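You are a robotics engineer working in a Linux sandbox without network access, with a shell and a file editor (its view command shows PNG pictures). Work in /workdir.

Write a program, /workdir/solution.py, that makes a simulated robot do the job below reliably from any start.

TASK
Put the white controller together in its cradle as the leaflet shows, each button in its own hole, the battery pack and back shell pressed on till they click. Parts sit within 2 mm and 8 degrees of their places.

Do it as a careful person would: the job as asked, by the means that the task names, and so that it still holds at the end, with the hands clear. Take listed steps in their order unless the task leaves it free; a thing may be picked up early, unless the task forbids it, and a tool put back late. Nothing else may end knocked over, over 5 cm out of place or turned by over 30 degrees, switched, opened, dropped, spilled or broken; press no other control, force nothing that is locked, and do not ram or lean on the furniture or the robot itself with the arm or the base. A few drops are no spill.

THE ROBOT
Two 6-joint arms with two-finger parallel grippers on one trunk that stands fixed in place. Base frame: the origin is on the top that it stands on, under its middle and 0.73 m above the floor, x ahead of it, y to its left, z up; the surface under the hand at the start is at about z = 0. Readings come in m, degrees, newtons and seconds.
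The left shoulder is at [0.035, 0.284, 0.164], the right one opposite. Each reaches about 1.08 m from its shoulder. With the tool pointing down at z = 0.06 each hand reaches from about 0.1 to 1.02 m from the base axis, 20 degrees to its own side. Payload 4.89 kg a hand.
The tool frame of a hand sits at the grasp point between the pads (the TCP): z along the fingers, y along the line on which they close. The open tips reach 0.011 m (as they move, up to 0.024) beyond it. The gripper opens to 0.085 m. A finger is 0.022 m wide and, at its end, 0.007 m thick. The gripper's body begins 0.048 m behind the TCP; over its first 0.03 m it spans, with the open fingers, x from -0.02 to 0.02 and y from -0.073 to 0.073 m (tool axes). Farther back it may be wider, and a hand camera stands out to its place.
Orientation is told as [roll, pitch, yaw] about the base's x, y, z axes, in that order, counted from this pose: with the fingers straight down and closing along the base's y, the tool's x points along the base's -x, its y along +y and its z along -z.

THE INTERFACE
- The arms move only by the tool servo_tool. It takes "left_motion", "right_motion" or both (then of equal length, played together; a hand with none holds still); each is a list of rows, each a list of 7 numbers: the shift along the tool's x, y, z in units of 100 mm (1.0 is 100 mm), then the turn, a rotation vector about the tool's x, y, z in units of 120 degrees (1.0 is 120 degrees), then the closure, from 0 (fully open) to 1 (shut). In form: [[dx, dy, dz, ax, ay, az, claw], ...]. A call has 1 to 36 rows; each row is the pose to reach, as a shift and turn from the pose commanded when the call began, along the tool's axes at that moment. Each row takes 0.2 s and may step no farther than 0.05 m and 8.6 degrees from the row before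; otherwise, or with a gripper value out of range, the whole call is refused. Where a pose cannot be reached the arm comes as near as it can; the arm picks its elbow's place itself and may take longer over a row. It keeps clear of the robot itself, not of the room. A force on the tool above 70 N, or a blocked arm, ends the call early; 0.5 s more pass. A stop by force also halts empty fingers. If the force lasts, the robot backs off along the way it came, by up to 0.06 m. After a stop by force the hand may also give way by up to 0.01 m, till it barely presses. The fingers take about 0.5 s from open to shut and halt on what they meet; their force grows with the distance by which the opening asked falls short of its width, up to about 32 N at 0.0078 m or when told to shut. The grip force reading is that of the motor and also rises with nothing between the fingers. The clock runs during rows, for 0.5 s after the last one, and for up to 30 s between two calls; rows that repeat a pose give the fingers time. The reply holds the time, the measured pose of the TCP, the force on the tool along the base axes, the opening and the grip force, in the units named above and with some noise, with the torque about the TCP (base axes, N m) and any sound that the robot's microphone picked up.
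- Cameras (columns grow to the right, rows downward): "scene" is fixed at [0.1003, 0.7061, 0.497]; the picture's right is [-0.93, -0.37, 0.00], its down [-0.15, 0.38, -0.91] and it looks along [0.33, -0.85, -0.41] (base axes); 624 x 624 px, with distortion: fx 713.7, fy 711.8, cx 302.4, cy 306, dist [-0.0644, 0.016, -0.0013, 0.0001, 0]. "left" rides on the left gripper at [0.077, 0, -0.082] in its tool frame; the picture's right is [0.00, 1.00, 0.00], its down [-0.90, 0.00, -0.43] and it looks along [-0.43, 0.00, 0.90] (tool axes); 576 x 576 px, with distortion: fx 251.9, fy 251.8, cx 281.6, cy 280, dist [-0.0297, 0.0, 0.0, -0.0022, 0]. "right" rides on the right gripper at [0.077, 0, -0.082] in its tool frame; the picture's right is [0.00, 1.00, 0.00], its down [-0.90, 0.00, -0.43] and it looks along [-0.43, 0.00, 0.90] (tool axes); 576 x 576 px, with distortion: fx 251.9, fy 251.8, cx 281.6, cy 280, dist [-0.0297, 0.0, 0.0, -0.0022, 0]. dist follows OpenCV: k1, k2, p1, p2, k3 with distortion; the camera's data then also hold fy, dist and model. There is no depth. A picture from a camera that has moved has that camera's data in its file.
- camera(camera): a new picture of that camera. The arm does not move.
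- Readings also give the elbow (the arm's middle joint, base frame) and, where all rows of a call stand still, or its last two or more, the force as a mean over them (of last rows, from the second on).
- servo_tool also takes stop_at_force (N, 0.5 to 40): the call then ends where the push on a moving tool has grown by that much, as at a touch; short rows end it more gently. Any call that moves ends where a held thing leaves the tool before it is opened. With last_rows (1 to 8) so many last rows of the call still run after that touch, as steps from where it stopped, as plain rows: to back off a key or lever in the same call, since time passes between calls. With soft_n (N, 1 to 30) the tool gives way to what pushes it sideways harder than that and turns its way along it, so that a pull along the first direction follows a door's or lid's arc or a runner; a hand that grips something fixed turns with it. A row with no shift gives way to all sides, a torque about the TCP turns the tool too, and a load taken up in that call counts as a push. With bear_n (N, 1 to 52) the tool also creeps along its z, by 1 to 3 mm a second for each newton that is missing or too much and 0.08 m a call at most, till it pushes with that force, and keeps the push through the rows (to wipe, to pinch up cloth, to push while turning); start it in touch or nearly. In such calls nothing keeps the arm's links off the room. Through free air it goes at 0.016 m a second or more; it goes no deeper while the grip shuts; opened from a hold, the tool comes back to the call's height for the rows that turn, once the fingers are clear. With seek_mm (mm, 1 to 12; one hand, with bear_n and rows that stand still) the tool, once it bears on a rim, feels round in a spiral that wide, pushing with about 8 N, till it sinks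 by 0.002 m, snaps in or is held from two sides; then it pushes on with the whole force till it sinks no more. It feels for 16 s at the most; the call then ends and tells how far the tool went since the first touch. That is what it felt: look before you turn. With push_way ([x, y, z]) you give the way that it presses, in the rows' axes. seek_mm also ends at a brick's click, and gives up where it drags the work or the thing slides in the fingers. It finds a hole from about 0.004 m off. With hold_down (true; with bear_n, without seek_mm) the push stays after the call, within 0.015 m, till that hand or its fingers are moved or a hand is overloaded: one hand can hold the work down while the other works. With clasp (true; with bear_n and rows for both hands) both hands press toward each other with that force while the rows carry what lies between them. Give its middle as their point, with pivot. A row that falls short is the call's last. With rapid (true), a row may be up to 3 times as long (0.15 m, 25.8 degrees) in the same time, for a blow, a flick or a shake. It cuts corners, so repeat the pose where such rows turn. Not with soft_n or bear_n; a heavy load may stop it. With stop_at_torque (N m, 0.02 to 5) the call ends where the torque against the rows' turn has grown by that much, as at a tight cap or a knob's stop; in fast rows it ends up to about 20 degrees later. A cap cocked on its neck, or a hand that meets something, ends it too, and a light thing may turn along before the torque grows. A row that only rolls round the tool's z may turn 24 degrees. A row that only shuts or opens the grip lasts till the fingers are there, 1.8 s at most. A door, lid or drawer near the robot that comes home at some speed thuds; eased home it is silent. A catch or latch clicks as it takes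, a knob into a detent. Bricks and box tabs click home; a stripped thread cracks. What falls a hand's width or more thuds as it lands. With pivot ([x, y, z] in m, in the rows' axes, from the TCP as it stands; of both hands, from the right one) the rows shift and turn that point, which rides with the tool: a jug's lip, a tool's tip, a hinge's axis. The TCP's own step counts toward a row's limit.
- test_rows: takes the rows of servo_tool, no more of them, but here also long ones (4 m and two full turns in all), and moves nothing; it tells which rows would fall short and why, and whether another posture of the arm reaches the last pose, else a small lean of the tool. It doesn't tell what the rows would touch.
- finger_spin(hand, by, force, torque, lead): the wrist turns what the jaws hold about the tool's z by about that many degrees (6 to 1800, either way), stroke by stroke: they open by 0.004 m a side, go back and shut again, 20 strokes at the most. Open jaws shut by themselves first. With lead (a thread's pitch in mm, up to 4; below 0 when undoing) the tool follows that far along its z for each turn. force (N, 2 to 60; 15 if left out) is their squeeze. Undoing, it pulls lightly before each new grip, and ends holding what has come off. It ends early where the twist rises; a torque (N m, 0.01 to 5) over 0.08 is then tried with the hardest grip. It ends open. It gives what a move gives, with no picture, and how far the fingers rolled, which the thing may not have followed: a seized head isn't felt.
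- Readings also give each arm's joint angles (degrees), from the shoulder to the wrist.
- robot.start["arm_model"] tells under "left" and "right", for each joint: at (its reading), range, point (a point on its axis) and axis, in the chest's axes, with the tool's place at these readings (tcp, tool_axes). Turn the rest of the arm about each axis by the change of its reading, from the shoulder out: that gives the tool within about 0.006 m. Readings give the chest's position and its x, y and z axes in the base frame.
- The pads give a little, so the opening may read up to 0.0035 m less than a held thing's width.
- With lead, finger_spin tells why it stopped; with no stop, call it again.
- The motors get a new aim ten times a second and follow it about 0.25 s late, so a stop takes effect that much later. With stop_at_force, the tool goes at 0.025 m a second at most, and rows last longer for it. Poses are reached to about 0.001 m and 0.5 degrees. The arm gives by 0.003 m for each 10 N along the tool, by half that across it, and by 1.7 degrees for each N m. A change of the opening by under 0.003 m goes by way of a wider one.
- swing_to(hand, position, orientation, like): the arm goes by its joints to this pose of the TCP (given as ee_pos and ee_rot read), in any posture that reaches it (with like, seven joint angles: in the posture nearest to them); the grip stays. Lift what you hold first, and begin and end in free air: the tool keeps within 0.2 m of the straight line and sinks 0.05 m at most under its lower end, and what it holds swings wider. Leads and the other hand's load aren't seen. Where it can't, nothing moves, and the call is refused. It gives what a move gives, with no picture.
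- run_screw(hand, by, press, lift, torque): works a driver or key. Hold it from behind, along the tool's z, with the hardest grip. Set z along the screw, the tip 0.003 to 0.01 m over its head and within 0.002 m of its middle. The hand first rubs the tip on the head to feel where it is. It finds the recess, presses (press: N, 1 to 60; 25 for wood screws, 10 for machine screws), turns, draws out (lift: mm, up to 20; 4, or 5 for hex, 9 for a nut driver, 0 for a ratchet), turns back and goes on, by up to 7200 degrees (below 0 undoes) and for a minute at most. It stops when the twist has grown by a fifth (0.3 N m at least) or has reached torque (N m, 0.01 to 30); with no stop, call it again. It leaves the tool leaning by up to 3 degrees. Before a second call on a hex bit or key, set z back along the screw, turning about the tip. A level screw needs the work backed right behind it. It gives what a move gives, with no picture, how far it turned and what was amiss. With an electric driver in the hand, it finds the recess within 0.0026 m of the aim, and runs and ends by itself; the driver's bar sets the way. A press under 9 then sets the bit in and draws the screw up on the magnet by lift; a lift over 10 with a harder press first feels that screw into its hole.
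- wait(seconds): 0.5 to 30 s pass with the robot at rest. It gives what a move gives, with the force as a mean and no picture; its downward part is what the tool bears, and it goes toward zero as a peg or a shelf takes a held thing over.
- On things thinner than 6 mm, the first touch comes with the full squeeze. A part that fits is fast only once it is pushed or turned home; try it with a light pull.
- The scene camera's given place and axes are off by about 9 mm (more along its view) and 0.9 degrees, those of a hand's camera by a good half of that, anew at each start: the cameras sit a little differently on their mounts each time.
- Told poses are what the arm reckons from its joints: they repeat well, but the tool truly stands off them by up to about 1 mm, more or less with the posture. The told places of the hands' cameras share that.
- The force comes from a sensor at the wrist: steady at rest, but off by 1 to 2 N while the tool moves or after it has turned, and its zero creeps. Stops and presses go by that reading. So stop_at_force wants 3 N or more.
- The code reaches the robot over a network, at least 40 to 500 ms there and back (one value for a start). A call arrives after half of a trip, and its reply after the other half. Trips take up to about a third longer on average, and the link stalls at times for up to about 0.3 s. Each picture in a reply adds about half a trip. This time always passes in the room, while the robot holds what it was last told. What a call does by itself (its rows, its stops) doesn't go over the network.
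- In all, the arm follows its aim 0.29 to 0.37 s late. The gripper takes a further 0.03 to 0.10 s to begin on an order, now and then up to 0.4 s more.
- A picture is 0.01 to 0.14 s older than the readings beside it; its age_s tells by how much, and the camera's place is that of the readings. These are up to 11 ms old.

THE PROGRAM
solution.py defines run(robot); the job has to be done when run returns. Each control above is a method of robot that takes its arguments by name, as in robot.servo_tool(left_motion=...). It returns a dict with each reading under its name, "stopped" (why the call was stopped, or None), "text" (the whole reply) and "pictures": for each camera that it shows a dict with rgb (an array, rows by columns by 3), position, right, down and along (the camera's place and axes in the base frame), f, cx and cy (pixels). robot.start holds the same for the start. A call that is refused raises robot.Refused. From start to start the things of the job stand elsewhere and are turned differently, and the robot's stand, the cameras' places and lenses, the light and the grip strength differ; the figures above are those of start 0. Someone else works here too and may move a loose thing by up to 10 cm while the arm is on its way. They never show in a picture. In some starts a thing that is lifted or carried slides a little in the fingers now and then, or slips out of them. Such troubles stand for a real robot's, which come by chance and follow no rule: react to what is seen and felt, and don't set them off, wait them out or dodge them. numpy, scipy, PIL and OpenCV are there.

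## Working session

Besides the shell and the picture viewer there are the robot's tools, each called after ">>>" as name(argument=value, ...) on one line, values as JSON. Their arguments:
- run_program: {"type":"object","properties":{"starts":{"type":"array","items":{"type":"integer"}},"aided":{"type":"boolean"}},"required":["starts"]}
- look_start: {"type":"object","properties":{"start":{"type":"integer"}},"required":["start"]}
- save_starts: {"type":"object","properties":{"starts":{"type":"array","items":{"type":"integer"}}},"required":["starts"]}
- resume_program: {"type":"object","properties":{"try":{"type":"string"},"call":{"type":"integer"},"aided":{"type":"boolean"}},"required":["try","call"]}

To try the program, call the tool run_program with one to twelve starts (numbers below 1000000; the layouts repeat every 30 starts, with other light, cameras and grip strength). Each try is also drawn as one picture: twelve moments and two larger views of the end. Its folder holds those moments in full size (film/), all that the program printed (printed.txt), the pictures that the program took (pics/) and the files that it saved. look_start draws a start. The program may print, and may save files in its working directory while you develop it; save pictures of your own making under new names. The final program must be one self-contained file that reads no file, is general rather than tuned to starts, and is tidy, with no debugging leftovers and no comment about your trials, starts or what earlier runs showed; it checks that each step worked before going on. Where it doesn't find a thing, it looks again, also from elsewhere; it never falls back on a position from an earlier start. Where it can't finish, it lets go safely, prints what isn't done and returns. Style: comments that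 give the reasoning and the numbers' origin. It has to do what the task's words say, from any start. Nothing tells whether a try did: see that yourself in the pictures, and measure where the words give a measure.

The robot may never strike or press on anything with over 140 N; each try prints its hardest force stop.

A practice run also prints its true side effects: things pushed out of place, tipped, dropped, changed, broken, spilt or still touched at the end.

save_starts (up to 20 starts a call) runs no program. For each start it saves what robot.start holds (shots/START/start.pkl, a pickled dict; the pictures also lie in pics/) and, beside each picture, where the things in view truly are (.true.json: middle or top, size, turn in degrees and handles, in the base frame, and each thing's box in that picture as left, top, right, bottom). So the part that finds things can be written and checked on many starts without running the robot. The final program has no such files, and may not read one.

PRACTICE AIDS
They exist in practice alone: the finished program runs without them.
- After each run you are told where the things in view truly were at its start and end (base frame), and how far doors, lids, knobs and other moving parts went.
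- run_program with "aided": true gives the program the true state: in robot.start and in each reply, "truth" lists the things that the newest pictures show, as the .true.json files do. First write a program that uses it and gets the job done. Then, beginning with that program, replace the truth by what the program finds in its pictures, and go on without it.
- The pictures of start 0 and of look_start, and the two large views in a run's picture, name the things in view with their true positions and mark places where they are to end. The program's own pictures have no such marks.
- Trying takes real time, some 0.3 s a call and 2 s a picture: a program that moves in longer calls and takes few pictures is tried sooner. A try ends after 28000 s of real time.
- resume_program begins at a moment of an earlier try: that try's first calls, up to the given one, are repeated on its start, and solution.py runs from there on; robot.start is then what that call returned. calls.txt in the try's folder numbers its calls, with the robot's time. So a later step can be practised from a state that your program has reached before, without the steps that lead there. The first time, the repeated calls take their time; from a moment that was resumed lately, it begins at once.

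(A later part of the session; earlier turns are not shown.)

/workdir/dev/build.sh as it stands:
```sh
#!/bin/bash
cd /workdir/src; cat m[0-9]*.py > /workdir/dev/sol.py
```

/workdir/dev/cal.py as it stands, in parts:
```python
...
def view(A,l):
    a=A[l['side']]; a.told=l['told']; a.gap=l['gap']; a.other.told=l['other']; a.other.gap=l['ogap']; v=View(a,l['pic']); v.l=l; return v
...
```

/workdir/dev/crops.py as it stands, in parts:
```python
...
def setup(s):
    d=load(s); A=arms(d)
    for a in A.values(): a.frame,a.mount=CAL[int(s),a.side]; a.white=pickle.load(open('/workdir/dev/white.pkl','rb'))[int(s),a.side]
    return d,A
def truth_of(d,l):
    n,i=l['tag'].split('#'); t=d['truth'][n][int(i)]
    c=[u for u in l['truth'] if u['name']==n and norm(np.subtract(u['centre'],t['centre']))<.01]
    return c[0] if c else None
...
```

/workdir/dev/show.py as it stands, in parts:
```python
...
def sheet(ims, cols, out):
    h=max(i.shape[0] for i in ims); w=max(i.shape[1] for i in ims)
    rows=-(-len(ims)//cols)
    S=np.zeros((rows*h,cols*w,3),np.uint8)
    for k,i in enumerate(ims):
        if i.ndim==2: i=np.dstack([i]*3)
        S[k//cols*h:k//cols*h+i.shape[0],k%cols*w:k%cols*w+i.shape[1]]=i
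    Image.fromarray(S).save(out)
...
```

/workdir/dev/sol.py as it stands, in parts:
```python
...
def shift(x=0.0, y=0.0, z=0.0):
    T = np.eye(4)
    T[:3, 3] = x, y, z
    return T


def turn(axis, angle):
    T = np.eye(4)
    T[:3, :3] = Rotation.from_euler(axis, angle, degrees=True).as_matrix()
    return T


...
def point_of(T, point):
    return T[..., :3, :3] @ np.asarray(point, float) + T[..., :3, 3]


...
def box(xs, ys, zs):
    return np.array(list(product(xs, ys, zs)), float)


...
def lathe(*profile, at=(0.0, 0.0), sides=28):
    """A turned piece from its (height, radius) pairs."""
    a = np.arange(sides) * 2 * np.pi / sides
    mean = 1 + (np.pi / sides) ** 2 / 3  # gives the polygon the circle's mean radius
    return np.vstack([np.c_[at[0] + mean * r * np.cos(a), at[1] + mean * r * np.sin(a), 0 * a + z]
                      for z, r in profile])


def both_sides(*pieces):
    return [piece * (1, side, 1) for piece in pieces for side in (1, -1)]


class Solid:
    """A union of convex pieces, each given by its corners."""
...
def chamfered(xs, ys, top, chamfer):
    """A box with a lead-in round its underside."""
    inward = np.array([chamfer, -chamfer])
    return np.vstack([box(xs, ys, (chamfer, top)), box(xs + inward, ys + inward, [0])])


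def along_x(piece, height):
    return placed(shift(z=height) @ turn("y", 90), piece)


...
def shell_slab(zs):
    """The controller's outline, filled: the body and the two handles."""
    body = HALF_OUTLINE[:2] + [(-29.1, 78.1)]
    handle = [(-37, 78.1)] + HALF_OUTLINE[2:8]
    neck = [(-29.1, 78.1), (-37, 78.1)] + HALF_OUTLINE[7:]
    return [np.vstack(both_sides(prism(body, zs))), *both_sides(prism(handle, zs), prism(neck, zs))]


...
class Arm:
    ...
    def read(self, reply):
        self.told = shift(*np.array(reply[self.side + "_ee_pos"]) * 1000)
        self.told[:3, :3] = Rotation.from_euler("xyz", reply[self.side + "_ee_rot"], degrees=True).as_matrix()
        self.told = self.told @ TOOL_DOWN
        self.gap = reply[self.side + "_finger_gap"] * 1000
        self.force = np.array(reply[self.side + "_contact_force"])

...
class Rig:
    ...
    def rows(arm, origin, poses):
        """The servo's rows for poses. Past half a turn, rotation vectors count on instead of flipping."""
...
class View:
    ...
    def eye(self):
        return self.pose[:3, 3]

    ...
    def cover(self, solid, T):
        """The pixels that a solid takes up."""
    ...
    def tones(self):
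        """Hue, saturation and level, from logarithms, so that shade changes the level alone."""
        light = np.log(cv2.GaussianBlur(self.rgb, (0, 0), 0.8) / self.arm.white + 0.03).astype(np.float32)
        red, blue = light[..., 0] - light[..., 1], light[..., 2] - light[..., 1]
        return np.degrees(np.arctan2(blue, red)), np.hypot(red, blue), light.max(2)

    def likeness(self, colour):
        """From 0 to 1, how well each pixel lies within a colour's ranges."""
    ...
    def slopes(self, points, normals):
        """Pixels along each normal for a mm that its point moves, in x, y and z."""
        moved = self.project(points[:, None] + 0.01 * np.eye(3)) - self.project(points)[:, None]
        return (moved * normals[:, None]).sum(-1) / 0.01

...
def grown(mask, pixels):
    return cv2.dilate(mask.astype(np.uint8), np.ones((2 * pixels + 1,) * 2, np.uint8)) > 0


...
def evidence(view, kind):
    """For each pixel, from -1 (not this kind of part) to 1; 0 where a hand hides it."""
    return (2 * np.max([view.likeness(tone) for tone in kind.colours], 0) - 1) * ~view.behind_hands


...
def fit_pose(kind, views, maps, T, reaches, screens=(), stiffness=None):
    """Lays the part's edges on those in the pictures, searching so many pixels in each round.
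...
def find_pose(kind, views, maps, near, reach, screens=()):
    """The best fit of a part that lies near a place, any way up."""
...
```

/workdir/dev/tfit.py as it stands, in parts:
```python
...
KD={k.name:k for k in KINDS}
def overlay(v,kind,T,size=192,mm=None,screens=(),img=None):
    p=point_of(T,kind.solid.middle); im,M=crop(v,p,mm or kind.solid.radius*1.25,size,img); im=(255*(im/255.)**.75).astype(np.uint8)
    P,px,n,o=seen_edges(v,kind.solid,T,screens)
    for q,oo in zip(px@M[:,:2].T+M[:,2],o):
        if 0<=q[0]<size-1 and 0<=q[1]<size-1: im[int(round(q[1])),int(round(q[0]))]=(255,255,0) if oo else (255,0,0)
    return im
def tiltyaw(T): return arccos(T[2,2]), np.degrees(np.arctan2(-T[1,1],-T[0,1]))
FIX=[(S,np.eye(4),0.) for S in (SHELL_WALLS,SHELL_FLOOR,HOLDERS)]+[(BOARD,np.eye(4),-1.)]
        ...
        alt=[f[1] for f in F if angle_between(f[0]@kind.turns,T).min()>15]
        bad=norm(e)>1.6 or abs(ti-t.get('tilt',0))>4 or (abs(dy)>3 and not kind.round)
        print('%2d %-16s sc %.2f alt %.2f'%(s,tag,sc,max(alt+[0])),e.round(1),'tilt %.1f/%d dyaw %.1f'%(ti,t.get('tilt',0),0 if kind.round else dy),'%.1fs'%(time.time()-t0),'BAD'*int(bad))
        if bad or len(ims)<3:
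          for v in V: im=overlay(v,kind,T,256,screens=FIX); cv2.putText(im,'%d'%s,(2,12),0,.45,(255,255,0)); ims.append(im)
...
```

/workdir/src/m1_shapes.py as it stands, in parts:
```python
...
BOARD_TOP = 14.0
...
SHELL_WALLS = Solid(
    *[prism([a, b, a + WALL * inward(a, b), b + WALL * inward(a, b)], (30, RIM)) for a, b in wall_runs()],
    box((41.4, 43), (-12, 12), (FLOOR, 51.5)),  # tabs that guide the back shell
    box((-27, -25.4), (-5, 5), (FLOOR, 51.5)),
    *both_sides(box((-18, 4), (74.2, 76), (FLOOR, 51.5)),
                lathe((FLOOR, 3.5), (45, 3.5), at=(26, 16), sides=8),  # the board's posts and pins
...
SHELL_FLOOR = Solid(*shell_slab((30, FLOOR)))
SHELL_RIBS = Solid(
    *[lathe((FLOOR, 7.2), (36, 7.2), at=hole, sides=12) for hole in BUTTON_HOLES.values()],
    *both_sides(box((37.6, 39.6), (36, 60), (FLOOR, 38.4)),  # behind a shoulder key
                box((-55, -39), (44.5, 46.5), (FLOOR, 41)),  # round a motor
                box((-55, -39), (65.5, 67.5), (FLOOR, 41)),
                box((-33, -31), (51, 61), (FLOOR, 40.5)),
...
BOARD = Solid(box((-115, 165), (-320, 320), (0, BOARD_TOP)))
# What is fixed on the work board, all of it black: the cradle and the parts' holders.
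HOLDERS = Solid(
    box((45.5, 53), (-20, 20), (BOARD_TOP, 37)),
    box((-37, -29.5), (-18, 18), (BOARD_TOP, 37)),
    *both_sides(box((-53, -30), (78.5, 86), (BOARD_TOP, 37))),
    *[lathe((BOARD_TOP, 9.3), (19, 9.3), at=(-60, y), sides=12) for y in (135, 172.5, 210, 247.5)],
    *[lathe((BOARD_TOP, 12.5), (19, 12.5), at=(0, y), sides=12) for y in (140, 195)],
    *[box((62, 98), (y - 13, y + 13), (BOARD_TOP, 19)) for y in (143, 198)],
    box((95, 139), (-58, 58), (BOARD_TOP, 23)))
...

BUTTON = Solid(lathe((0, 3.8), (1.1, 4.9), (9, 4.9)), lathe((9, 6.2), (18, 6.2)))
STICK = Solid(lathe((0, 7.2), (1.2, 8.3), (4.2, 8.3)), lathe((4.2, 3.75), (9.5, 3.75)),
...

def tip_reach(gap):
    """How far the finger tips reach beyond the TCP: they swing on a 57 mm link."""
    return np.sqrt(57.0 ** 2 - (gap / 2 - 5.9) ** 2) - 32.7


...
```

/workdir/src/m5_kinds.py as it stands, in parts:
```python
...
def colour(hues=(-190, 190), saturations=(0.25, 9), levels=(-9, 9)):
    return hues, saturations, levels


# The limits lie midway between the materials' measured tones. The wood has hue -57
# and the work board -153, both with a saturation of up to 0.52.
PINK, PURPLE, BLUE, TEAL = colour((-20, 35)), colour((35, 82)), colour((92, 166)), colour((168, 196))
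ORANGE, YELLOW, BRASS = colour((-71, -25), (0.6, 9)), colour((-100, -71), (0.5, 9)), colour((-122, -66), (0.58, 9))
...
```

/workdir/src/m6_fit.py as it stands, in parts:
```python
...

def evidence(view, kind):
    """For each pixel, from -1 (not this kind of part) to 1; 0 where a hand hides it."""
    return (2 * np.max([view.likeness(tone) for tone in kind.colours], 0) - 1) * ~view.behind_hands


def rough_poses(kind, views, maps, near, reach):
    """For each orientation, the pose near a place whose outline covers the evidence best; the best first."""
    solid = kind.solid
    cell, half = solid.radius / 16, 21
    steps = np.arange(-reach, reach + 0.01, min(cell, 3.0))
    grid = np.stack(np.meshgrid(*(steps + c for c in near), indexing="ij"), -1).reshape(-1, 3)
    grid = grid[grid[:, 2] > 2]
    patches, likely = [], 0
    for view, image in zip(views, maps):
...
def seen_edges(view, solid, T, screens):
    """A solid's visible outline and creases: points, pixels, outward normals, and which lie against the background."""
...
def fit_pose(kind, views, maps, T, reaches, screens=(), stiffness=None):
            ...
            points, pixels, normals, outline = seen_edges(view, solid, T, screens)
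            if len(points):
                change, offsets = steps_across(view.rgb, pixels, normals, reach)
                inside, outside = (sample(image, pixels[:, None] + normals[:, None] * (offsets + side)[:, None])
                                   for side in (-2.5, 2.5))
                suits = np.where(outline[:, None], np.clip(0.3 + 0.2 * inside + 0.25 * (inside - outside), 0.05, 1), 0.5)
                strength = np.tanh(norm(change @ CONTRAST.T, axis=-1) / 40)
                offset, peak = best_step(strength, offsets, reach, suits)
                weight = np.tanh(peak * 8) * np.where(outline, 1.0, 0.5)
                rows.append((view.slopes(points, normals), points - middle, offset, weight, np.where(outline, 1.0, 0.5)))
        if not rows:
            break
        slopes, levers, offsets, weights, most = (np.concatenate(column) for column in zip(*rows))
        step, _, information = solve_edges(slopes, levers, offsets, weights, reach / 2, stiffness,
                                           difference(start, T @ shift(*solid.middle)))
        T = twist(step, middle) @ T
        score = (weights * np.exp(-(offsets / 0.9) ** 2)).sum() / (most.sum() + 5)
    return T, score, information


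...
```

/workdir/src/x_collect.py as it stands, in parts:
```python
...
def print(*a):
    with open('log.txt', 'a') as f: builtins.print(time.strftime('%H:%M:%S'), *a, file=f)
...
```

View /workdir/v/a.png

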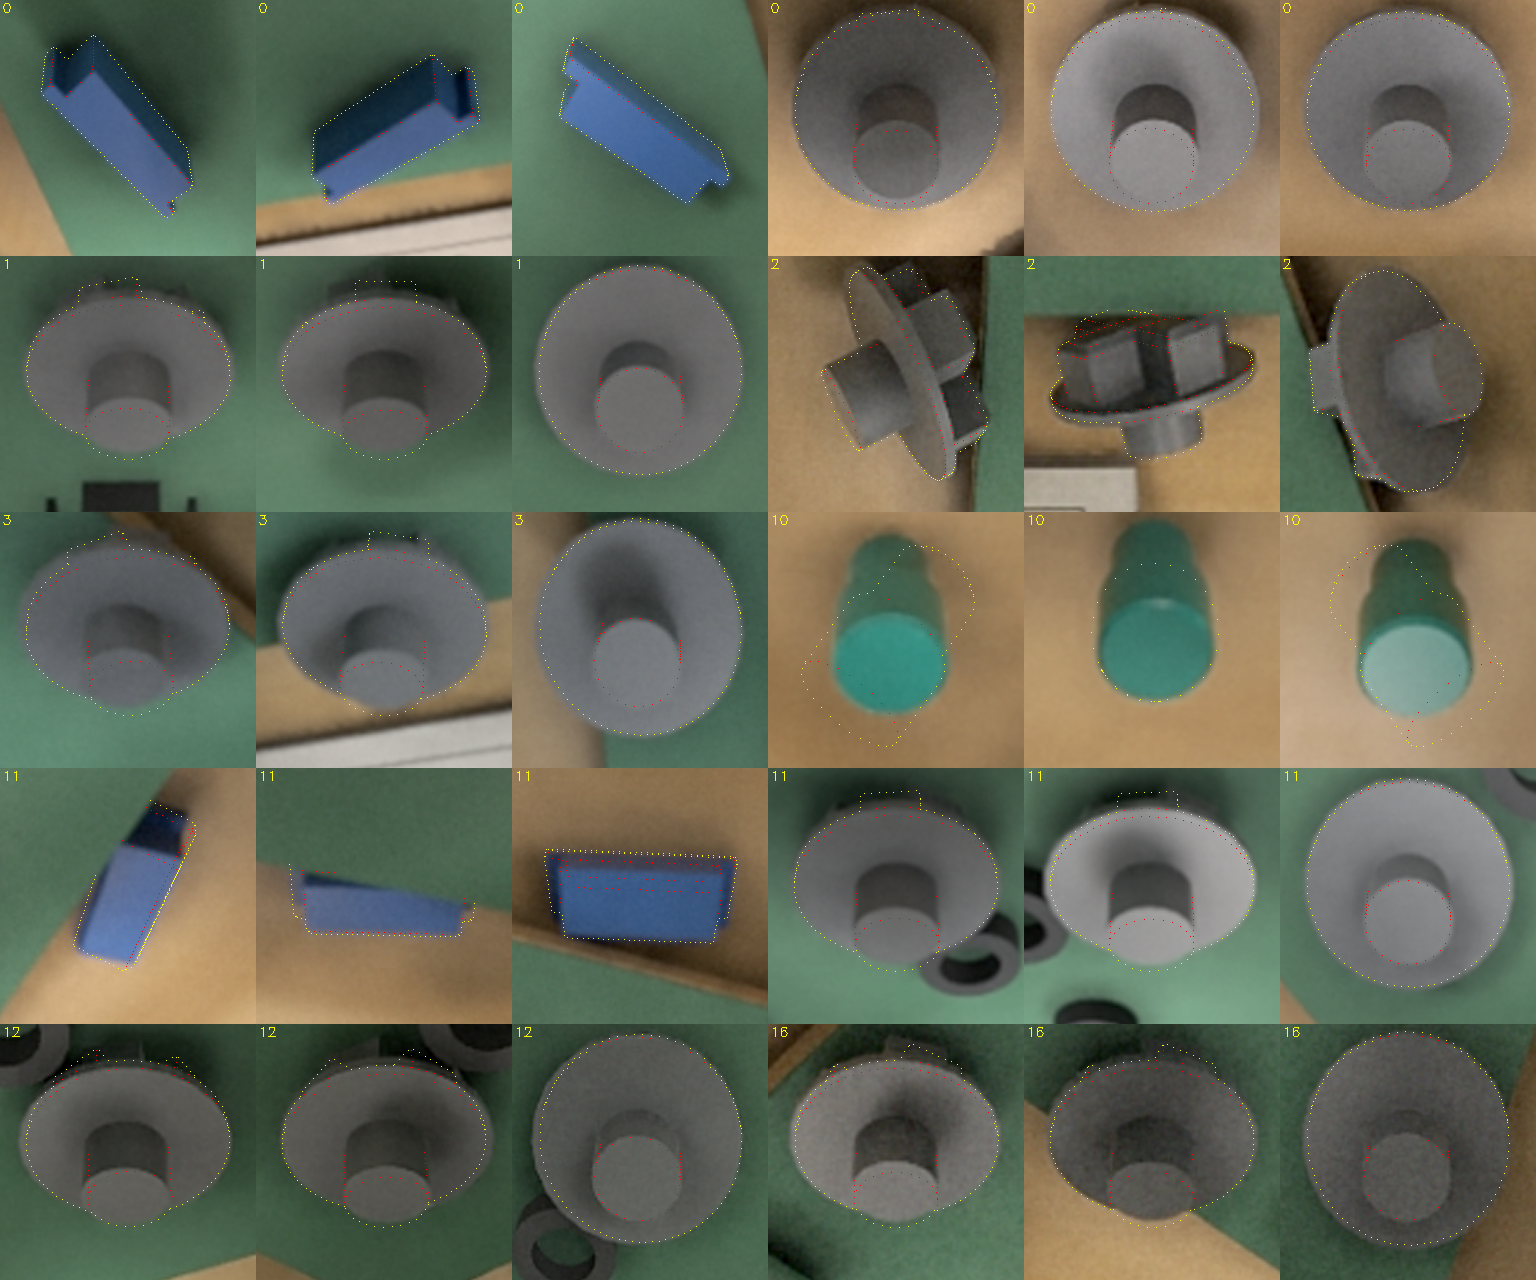

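```bash
cd /workdir/dev; cat > dims.py <<'E'
from tfit import *
import os
M={
'button':(lambda p:Solid(lathe((0,p[0]-p[1]),(p[1],p[0]),(p[2],p[0])),lathe((p[2],p[3]),(p[4],p[3]))),[4.9,1.1,9,6.2,18]),
'thumb':(lambda p:Solid(lathe((0,p[0]-1.1),(1.2,p[0]),(p[1],p[0])),lathe((p[1],p[2]),(p[3],p[2])),lathe((p[3],p[4]),(p[5],p[6]),(p[7],p[6])),lathe((p[7],p[8]),(p[9],p[8])),lathe((p[9],p[10]),(p[11],p[10]))),[8.3,4.2,3.75,9.5,4.5,13.9,9,17.7,12.5,19.2,5.25,28.2]),
'cross':(lambda p:Solid(chamfered((-p[0],p[0]),(-p[1],p[1]),p[2],p[3]),chamfered((-p[1],p[1]),(-p[0],p[0]),p[2],p[3]),lathe((p[2],p[4]),(p[5],p[4])),lathe((p[5],p[6]),(p[7],p[6]))),[11.7,4,8,1.1,15,9.4,6,18.4]),
'shoulder':(lambda p:Solid(chamfered((-p[0],p[1]),(-p[2],p[2]),p[3],p[4]),chamfered((p[1],p[5]),(-p[6],p[6]),p[3],p[7])),[1.1,1.1,17.5,12.8,.9,7.6,14.5,1.2]),
'rumble':(lambda p:Solid(along_x(lathe((-p[0],p[1]),(p[0],p[1])),9),along_x(lathe((-p[2],p[3]),(p[2],p[3])),9)),[9,8.9,13.5,7.5]),
'battery':(lambda p:Solid(box((-p[0],p[0]),(-p[1],p[1]),(0,p[2])),*both_sides(box((-p[3],p[3]),(p[4],p[5]),(p[2],p[2]+.15)))),[15,23,10,12,16.5,19.5]),
'circuit':(lambda p:Solid(box((-p[0],p[0]),(-p[1],p[1]),(0,1.6)),box((p[2],p[3]),(-p[4],p[4]),(1.6,p[5])),*both_sides(box((p[6]-p[7],p[6]),(p[8],p[9]),(1.6,p[10])),box((p[11],p[11]+p[7]),(p[8],p[9]),(1.6,p[10])),box((p[6],p[6]+p[12]),(p[13],p[13]+p[7]),(1.6,p[10])),box((p[11]-p[12],p[11]),(p[13],p[13]+p[7]),(1.6,p[10])),lathe((1.6,p[14]),(1.75,p[14]),at=(p[15],16),sides=8))),[26,66,12,26,7,10.6,-20.5,2,16,24,5,10.5,8,23.5,2.3,20]),
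'back':(lambda p:Solid(*[q*(p[5],p[6],1) for q in shell_slab((0,p[0]))],box((p[1],p[2]),(-p[3],p[3]),(p[0],p[4]))),[16,-21.5,18.5,27,24,1,1]),
}
for name in sys.argv[1:]:
    make,p=M[name]; p=np.array(p,float); I=[]
    for s in STARTS:
        d,A=setup(s)
        for tag in dict.fromkeys(l['tag'] for l in d['log']):
            if '#' not in tag or name not in tag or 'teal' in tag or 'pink' in tag: continue
            L=[l for l in d['log'] if l['tag']==tag]; ts=[truth_of(d,l) for l in L]
            if any(t is None for t in ts): continue
            t=ts[0]; kind=KD[t['name']]; kind.solid=make(p); V=[view(A,l) for l in L]; c=point_of(inv(V[0].arm.frame),np.array(t['centre'])*1000)
            maps=[evidence(v,kind) for v in V]
            if t.get('tilt',0)<2: T=shift(*c)@turn('z',t['yaw']+90)@shift(*-kind.solid.middle)
            else:
                T=find_pose(kind,V,maps,c,8,FIX)[0][0]
                if abs(tiltyaw(T)[0]-t['tilt'])>6: continue
            for v in V: del v.tones; v.likenesses={}; v.l=None
            I.append([kind,V,maps,fit_pose(kind,V,maps,T,(4,3,3),FIX,np.diag([.02]*3+[1]*3))[0]])
    def ev(p,keep=False):
        S=make(p); tot=0
        for i in I:
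            i[0].solid=S; T,sc,_=fit_pose(*i,(3,3,2.5) if keep else (3,2.5),[FIX[3]],np.diag([.02]*3+[.3]*3)); tot+=sc
            if keep: i[3]=T
        return tot/len(I)
    for h in (.8,.4,.2):
        best=ev(p,True); best=ev(p)
        for k in range(len(p)):
            for sg in (1,-1):
                moved=0
                while moved<3:
                    q=p.copy(); q[k]+=sg*h*(1/70 if name=='back' and k>4 else 1)
                    try: e=ev(q)
                    except Exception: break
                    if e<=best: break
                    best,p=e,q; moved+=1
                if moved: break
    ev(p,True); z=[(i[3][2,3]+7)%14-7 for i in I if i[3][2,2]>.99]
    print(name,'%.3f'%best,p.round(3).tolist(),'z %.2f %.2f'%(np.mean(z),np.std(z)),flush=True)
E
export OMP_NUM_THREADS=1 OPENBLAS_NUM_THREADS=1; (timeout 570 python dims.py button cross battery circuit > d1.txt 2>&1 &) ; timeout 570 python dims.py thumb rumble back shoulder > d2.txt 2>&1; cat d1.txt d2.txt
```

```text
button 0.677 [4.9, 2.1, 10.0, 6.2, 18.0] z -0.47 0.23
cross 0.645 [11.7, 4.0, 9.2, 0.9, 15.0, 9.4, 6.0, 17.8] z 0.27 0.35
battery 0.726 [15.0, 23.0, 9.4, 13.0, 16.5, 19.5] z 0.75 0.17
circuit 0.561 [26.0, 66.0, 12.4, 25.4, 7.0, 11.0, -21.3, 2.0, 17.4, 25.4, 5.0, 11.1, 6.0, 23.5, 2.1, 20.0] z -4.89 0.20
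thumb 0.612 [8.5, 3.8, 3.95, 9.5, 4.5, 13.9, 9.2, 18.1, 12.5, 19.4, 5.45, 28.0] z 0.14 0.30
rumble 0.569 [9.2, 9.1, 13.5, 7.1] z -0.25 0.13
back 0.753 [15.8, -20.7, 18.5, 27.2, 24.0, 0.997, 1.0] z -1.38 0.24
shoulder 0.650 [1.3, 1.1, 17.5, 12.6, 0.7, 7.6, 14.5, 1.2] z 0.12 0.38
```

```bash
cd /workdir/src && python - <<'E'
s=open('m1_shapes.py').read()
a=s.index('BUTTON = Solid'); b=s.index('def tip_reach')
s=s[:a]+'''BUTTON = Solid(lathe((0, 3.5), (1.4, 4.85), (9.5, 4.85)), lathe((9.5, 6.2), (17.6, 6.2)))
STICK = Solid(lathe((0, 7.4), (1.2, 8.5), (4, 8.5)), lathe((4, 4), (9.6, 4)),
              lathe((9.6, 4.5), (14, 9.1), (18.1, 9.1)), lathe((18.1, 12.5), (19.5, 12.5)),
              lathe((19.5, 5.5), (28.1, 5.5)))
CROSS = Solid(chamfered((-11.7, 11.7), (-4, 4), 8.5, 1.1), chamfered((-4, 4), (-11.7, 11.7), 8.5, 1.1),
              lathe((8.5, 15), (9.7, 15)), lathe((9.7, 6), (18, 6)))
KEY = Solid(chamfered((-1.2, 1.2), (-17.5, 17.5), 12.7, 0.8), chamfered((1.2, 7.7), (-14.5, 14.5), 12.7, 1.2))
MOTOR = Solid(along_x(lathe((-9.1, 9), (9.1, 9)), 9), along_x(lathe((-13.5, 7.2), (13.5, 7.2)), 9))
CIRCUIT = Solid(box((-26, 26), (-66, 66), (0, 1.6)), box((12.5, 25.5), (-7, 7), (1.6, 11)),
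                *both_sides(box((-23, -21), (17.5, 24), (1.6, 5)), box((11, 13), (17.5, 24), (1.6, 5)),  # clips
                            box((-21, -15), (23.7, 25.7), (1.6, 5)), box((5, 11), (23.7, 25.7), (1.6, 5)),
                            lathe((1.6, 2.1), (1.75, 2.1), at=(20, 16), sides=8)))  # holes, as marks
BATTERY = Solid(box((-15, 15), (-23, 23), (0, 10)), *both_sides(box((-13, 13), (16.5, 19.5), (10, 10.15))))
BACK = Solid(*shell_slab((0, 14.4)), box((-21, 18.7), (-27, 27), (14.4, 22.6)))


'''+s[b:]
open('m1_shapes.py','w').write(s)
s=open('m5_kinds.py').read()
s=s.replace('''# The limits lie midway between the materials' measured tones. The wood has hue -57
# and the work board -153, both with a saturation of up to 0.52.
''','''# The limits lie midway between the materials' measured tones.
WOOD, FELT, NEUTRAL = colour((-75, -35), (0.17, 0.62)), colour((-166, -135), (0.25, 0.58)), colour(saturations=(-1, 0.2))
''')
open('m5_kinds.py','w').write(s)
s=open('m6_fit.py').read()
a=s.index('def evidence'); b=s.index('def rough_poses')
s=s[:a]+'''def backdrop(view):
    """From 0 to 1, how well each pixel's colour is explained by what is fixed there."""
    board = view.cover(BOARD_TILES, np.eye(4))
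    fittings = sum(view.cover(solid, np.eye(4)) for solid in (HOLDERS, SHELL_FLOOR, SHELL_WALLS))
    return np.max([view.likeness(WOOD) * grown(1 - board, 4), view.likeness(FELT) * grown(board, 4),
                   view.likeness(NEUTRAL) * grown(fittings, 2)], 0)


def evidence(view, kind):
    """For each pixel, from -1 (backdrop) to 1 (this kind's colour); 0 where it may be either or is hidden."""
    own, other = np.max([view.likeness(tone) for tone in kind.colours], 0), backdrop(view)
    return (own - other + 0.2 * (1 - own) * (1 - other)) * ~view.behind_hands


'''+s[b:]
open('m6_fit.py','w').write(s)
s=open('m1_shapes.py').read()
s=s.replace('''# What is fixed on the work board''','''BOARD_TILES = Solid(*[box((x, x + 70), (y, y + 80), (BOARD_TOP - 1, BOARD_TOP))  # small, as the lens bends long edges
                      for x in range(-115, 165, 70) for y in range(-320, 320, 80)])
# What is fixed on the work board''')
open('m1_shapes.py','w').write(s)
E
cd ../dev; ./build.sh; export OMP_NUM_THREADS=1; python - <<'E'
from tfit import *
d,A=setup(2)
print({k:v[0]['size'] for k,v in d['truth'].items()})
ims=[]
for s,tag,idx in [(1,'back',(0,1)),(2,'circuit',(0,1))]:
    d,A=setup(s); L=[l for l in d['log'] if l['tag'].startswith(tag)]; t=truth_of(d,L[0]); kind=KD[t['name']]; V=[view(A,l) for l in L]
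    T=find_pose(kind,V,[evidence(v,kind) for v in V],point_of(inv(V[0].arm.frame),np.array(t['centre'])*1000),14,FIX)[0][0]; print(T[:3,3],t['centre'])
    for i in idx: ims.append(overlay(V[i],kind,T,700,screens=FIX)[100:600])
sheet(ims,2,'/workdir/v/a.png')
ims=[]
for s,tag,idx in [(2,'calib',(0,1,2)),(12,'survey',(0,))]:
    d,A=setup(s); L=[l for l in d['log'] if l['tag'].startswith(tag)]
    for i in idx:
        v=view(A,L[i]); im=cv2.resize((255*(v.rgb/255)**.6).astype(np.uint8),None,fx=1.5,fy=1.5,interpolation=cv2.INTER_CUBIC)
        for S in (HOLDERS,BOARD,SHELL_RIBS):
            P,px,n,o=seen_edges(v,S,np.eye(4),FIX[:2])
            for q in (px+.5)*1.5: im[int(q[1]),int(q[0])]=(255,0,0)
        ims.append(im[50:620])
sheet(ims,2,'/workdir/v/b.png')
E
```

```text
{'orange button': [0.012, 0.012, 0.018], 'teal button': [0.012, 0.012, 0.018], 'purple button': [0.012, 0.012, 0.018], 'pink button': [0.012, 0.012, 0.018], 'thumb stick': [0.025, 0.025, 0.028], 'cross pad': [0.029, 0.029, 0.018], 'rumble motor': [0.018, 0.027, 0.018], 'shoulder key': [0.035, 0.009, 0.013], 'circuit board': [0.132, 0.052, 0.011], 'battery pack': [0.046, 0.03, 0.01], 'back shell': [0.156, 0.117, 0.024], 'controller leaflet': [0.42, 0.193, 0.265], 'front shell': [0.156, 0.117, 0.022], 'green work board': [0.64, 0.28, 0.037]}
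[  65.18 -204.62   28.26] [0.332, -0.22, 0.026]
[116.84  -0.37  24.64] [0.447, -0.015, 0.029]
```

View /workdir/v/a.png

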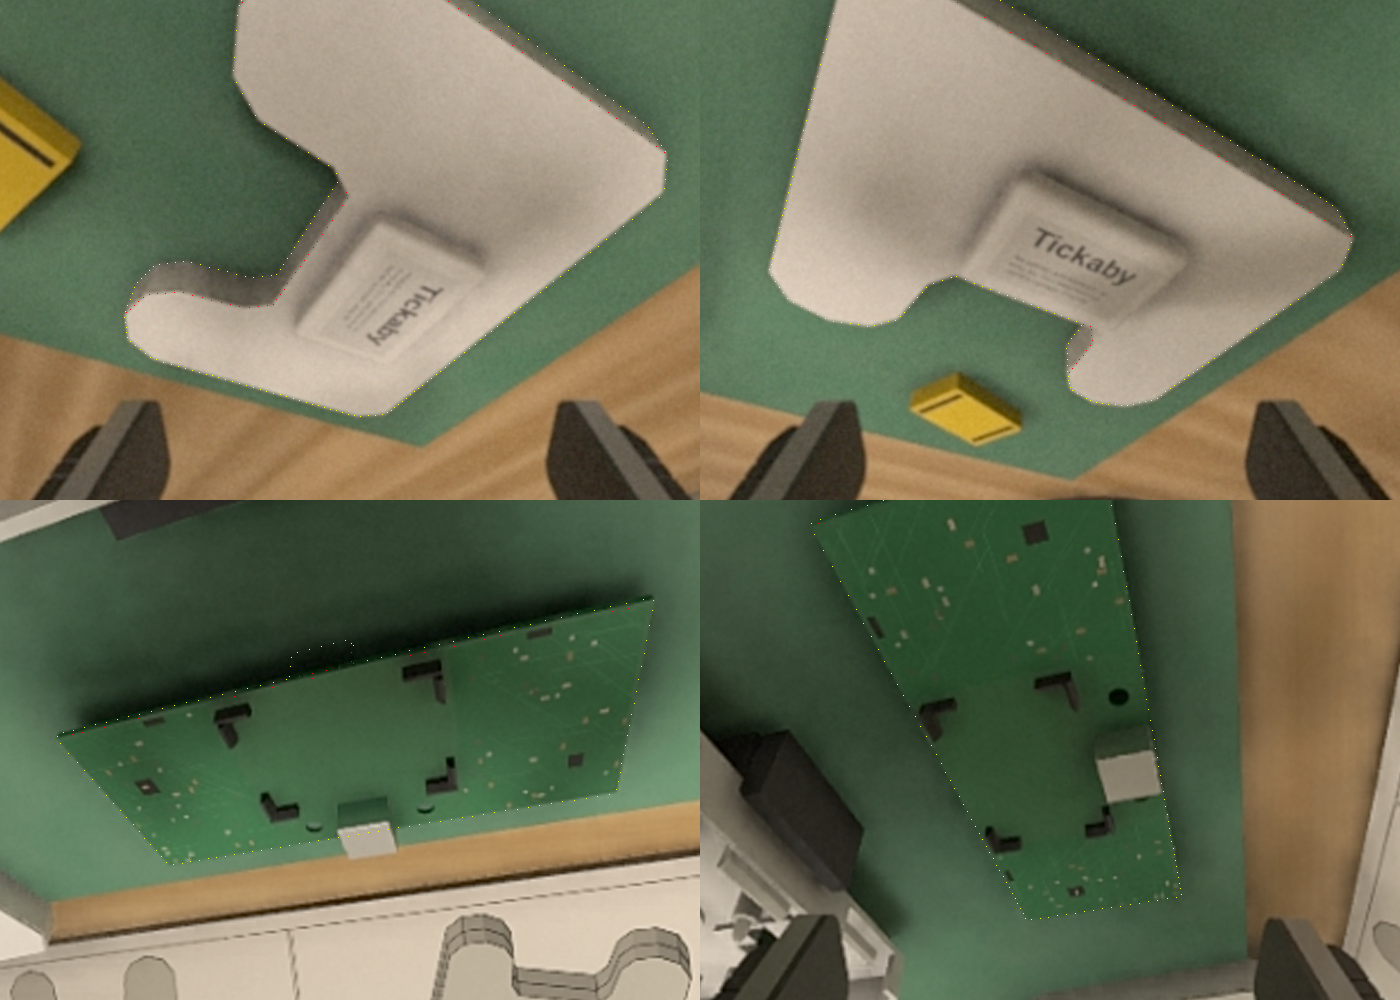

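View /workdir/v/b.png

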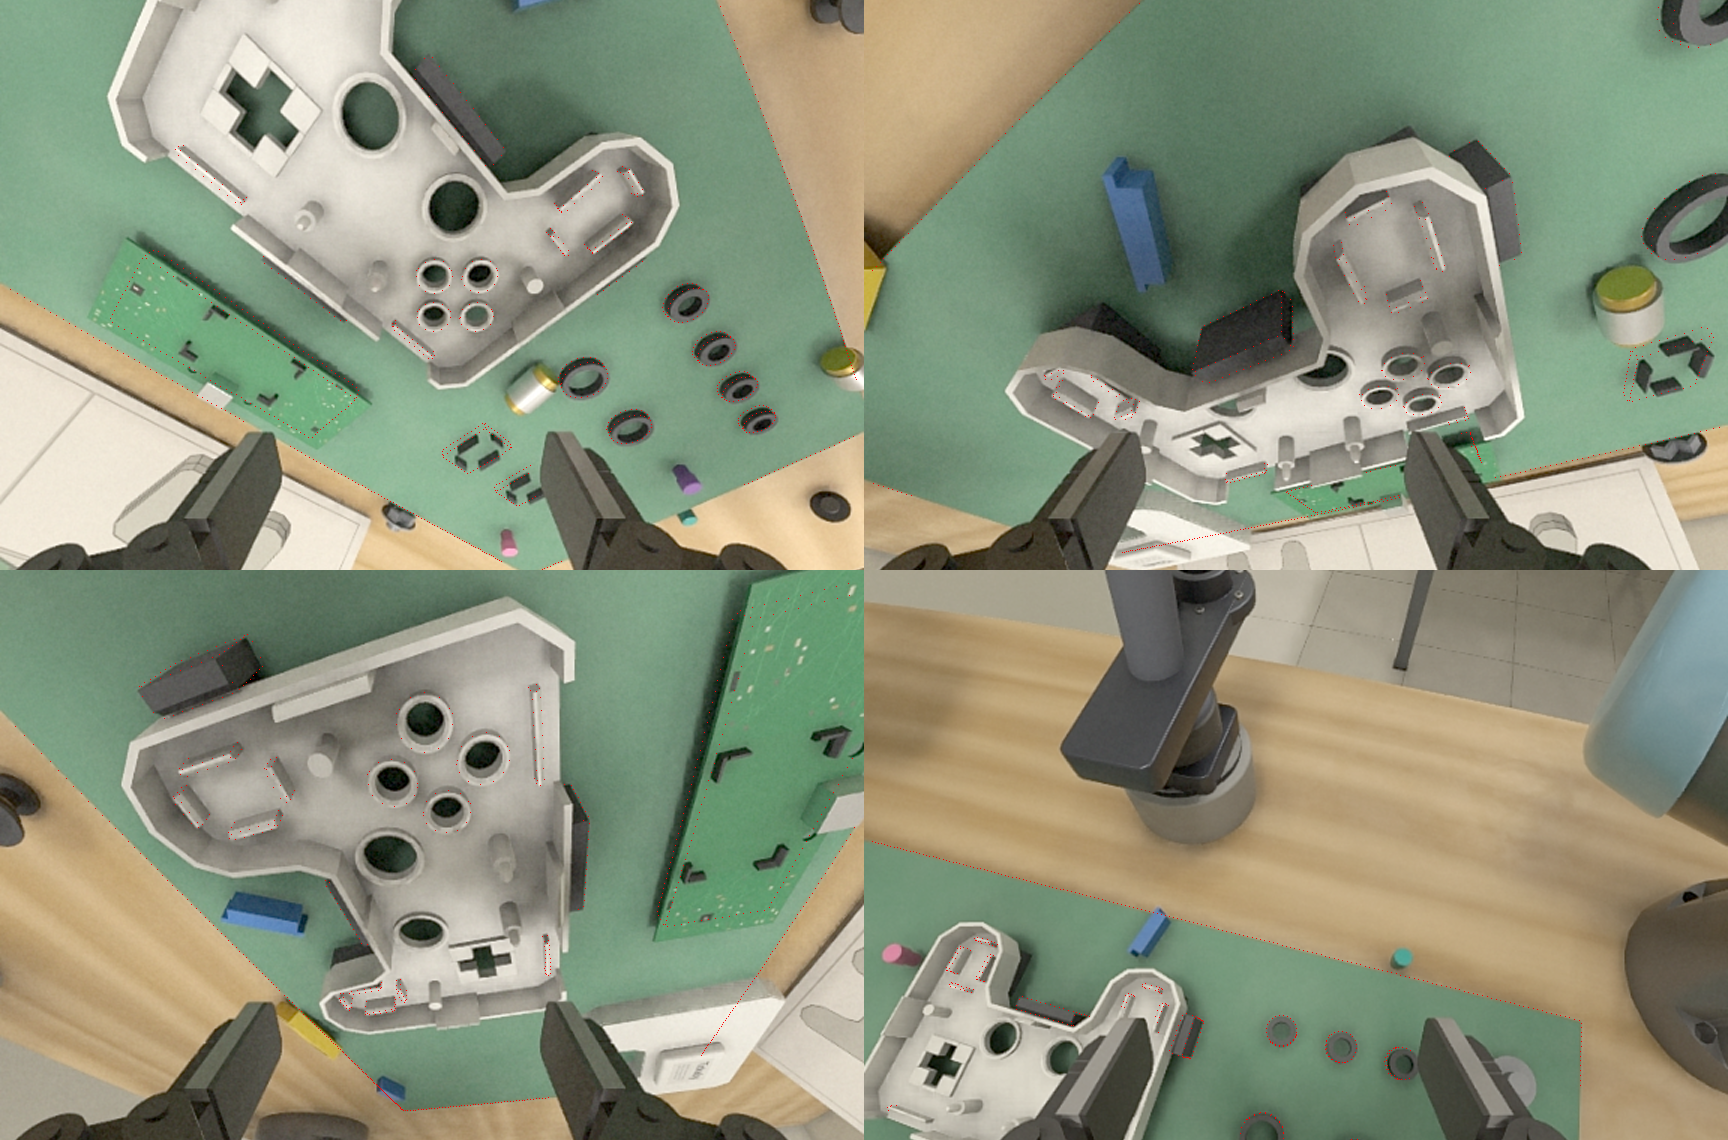

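```bash
cd /workdir/src && python - <<'E'
s=open('m1_shapes.py').read()
s=s.replace("BACK = Solid(*shell_slab((0, 14.4)), box((-21, 18.7), (-27, 27), (14.4, 22.6)))","BACK = Solid(*shell_slab((0, 14.4)), chamfered((-21, 19), (-27, 27), 9.3, 2.5) * (1, 1, -1) + (0, 0, 23.7))")
s=s.replace("lathe((8.5, 15), (9.7, 15))","lathe((8.4, 14.9), (9.7, 14.9))").replace(", 8.5, 1.1)",", 8.4, 1.1)")
s=s.replace("*both_sides(box((-53, -30), (78.5, 86), (BOARD_TOP, 37))),","*both_sides(box((-53, -28), (78.5, 86), (BOARD_TOP, 37)), box((-60, -36), (28, 74), (BOARD_TOP, 30))),")
s=s.replace("box((62, 98), (y - 13, y + 13), (BOARD_TOP, 19)) for y in (143, 198)","box((63, 97), (y - 12.5, y + 12.5), (BOARD_TOP, 20)) for y in (142.5, 197.5)")
open('m1_shapes.py','w').write(s)
s=open('m6_fit.py').read()
s=s.replace('''                weight = np.tanh(peak * 8) * np.where(outline, 1.0, 0.5)
                rows.append((view.slopes(points, normals), points - middle, offset, weight, np.where(outline, 1.0, 0.5)))''','''                weight = np.tanh(peak * 8) * np.where(outline, 1.0, 0.5)
                rows.append((view.slopes(points, normals), points - middle, offset, weight, outline))''')
s=s.replace("slopes, levers, offsets, weights, most = ","slopes, levers, offsets, weights, outline = ")
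s=s.replace('''        score = (weights * np.exp(-(offsets / 0.9) ** 2)).sum() / (most.sum() + 5)
''','''        # Creases are often faint, so they only add what they score above chance.
        score = (weights * np.exp(-(offsets / 0.9) ** 2) - 0.1 * ~outline).sum() / (outline.sum() + 5)
''')
open('m6_fit.py','w').write(s)
E
cd ../dev; ./build.sh; export OMP_NUM_THREADS=1; sed -i "s/(abs(dy)>3 and not kind.round)/(abs(dy)>3 and len(kind.turns)<4)/; s/if bad or len(ims)<3:/if bad:/; s/abs(ti-t.get('tilt',0))>4 or/(abs(ti-t.get('tilt',0))>4 and kind is not RUMBLE_MOTOR) or/" tfit.py; python tfit.py '#' > d1.txt; grep BAD d1.txt; python - <<'E'
import re,collections,numpy as np
D=collections.defaultdict(list)
for l in open('d1.txt'):
    m=re.match(r'\s*\d+ (.*)#\d\s+sc (\S+) alt (\S+) \[(.*)\] tilt (\S+)/(\d+)',l)
    if m and 'BAD' not in l: D[m[1]].append([float(m[2]),float(m[2])-float(m[3]),*map(float,m[4].split()),abs(float(m[5])-float(m[6]))])
for k,v in D.items(): v=np.array(v); print('%-14s'%k,len(v),'min',v.min(0)[:2].round(2),'mean',v.mean(0).round(2),'sd',v.std(0)[2:5].round(2))
E
```

```text
 0 back shell#0     sc 0.79 alt 0.34 [ 0.2 -0.6 -9.1] tilt 179.9/0 dyaw 179.5 0.9s BAD
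 2 thumb stick#1    sc 0.84 alt 0.31 [-0.7 -1.3  0.9] tilt 76.7/77 dyaw 0.0 0.2s BAD
 3 back shell#0     sc 0.91 alt 0.39 [-0.1 -0.2 -9.7] tilt 179.9/0 dyaw 179.7 0.9s BAD
 3 pink button#0    sc 0.36 alt 0.24 [ 0.2 -0.1  2.2] tilt 31.3/0 dyaw 0.0 0.4s BAD
 4 purple button#0  sc 0.88 alt 0.76 [-0.2  0.5  0. ] tilt 7.0/0 dyaw 0.0 0.1s BAD
10 rumble motor#0   sc 0.29 alt 0.29 [ 19.3 -16.4   0.8] tilt 65.5/152 dyaw 85.9 0.7s BAD
11 shoulder key#1   sc 0.65 alt 0.59 [-0.7  0.2  0.5] tilt 110.3/90 dyaw -179.7 1.3s BAD
12 back shell#0     sc 0.85 alt 0.41 [ 0.  -0.4 -9.5] tilt 179.9/0 dyaw 179.8 0.7s BAD
12 rumble motor#0   sc 0.29 alt 0.28 [16.5 -2.  10.3] tilt 154.8/179 dyaw 72.1 0.6s BAD
16 rumble motor#1   sc 0.46 alt 0.46 [-1.9 -0.8 -1.8] tilt 157.3/0 dyaw 2.9 0.5s BAD
shoulder key   21 min [0.54 0.  ] mean [ 0.82  0.08 -0.08  0.    0.3   0.52] sd [0.47 0.36 0.48]
battery pack   11 min [0.75 0.09] mean [ 0.95  0.17 -0.06  0.09  0.25  0.26] sd [0.36 0.19 0.38]
circuit board  11 min [0.66 0.11] mean [ 0.76  0.17 -0.01 -0.07 -0.46  0.35] sd [0.41 0.28 0.42]
pink button    10 min [0.5 0.2] mean [ 0.76  0.47 -0.08  0.12 -0.06  0.86] sd [0.25 0.17 0.37]
cross pad      11 min [0.58 0.  ] mean [ 0.76  0.06 -0.15  0.01  0.14  0.45] sd [0.31 0.33 0.23]
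thumb stick    21 min [0.54 0.29] mean [ 0.81  0.62 -0.2   0.04  0.18  0.22] sd [0.27 0.23 0.25]
teal button    11 min [0.67 0.26] mean [ 0.75  0.48 -0.08 -0.05 -0.15  0.64] sd [0.17 0.23 0.32]
purple button  10 min [0.64 0.33] mean [ 0.78  0.53 -0.04  0.12 -0.11  0.3 ] sd [0.27 0.23 0.39]
rumble motor   17 min [0.52 0.  ] mean [ 7.0000e-01  0.0000e+00 -5.0000e-02  5.0000e-02  1.0000e-02  1.1445e+02] sd [0.27 0.23 0.36]
orange button  11 min [0.59 0.24] mean [ 0.76  0.43 -0.06  0.17  0.08  0.75] sd [0.28 0.27 0.47]
back shell     8 min [0.81 0.32] mean [ 0.9   0.47 -0.31  0.11 -0.29  0.23] sd [0.51 0.29 0.43]
```

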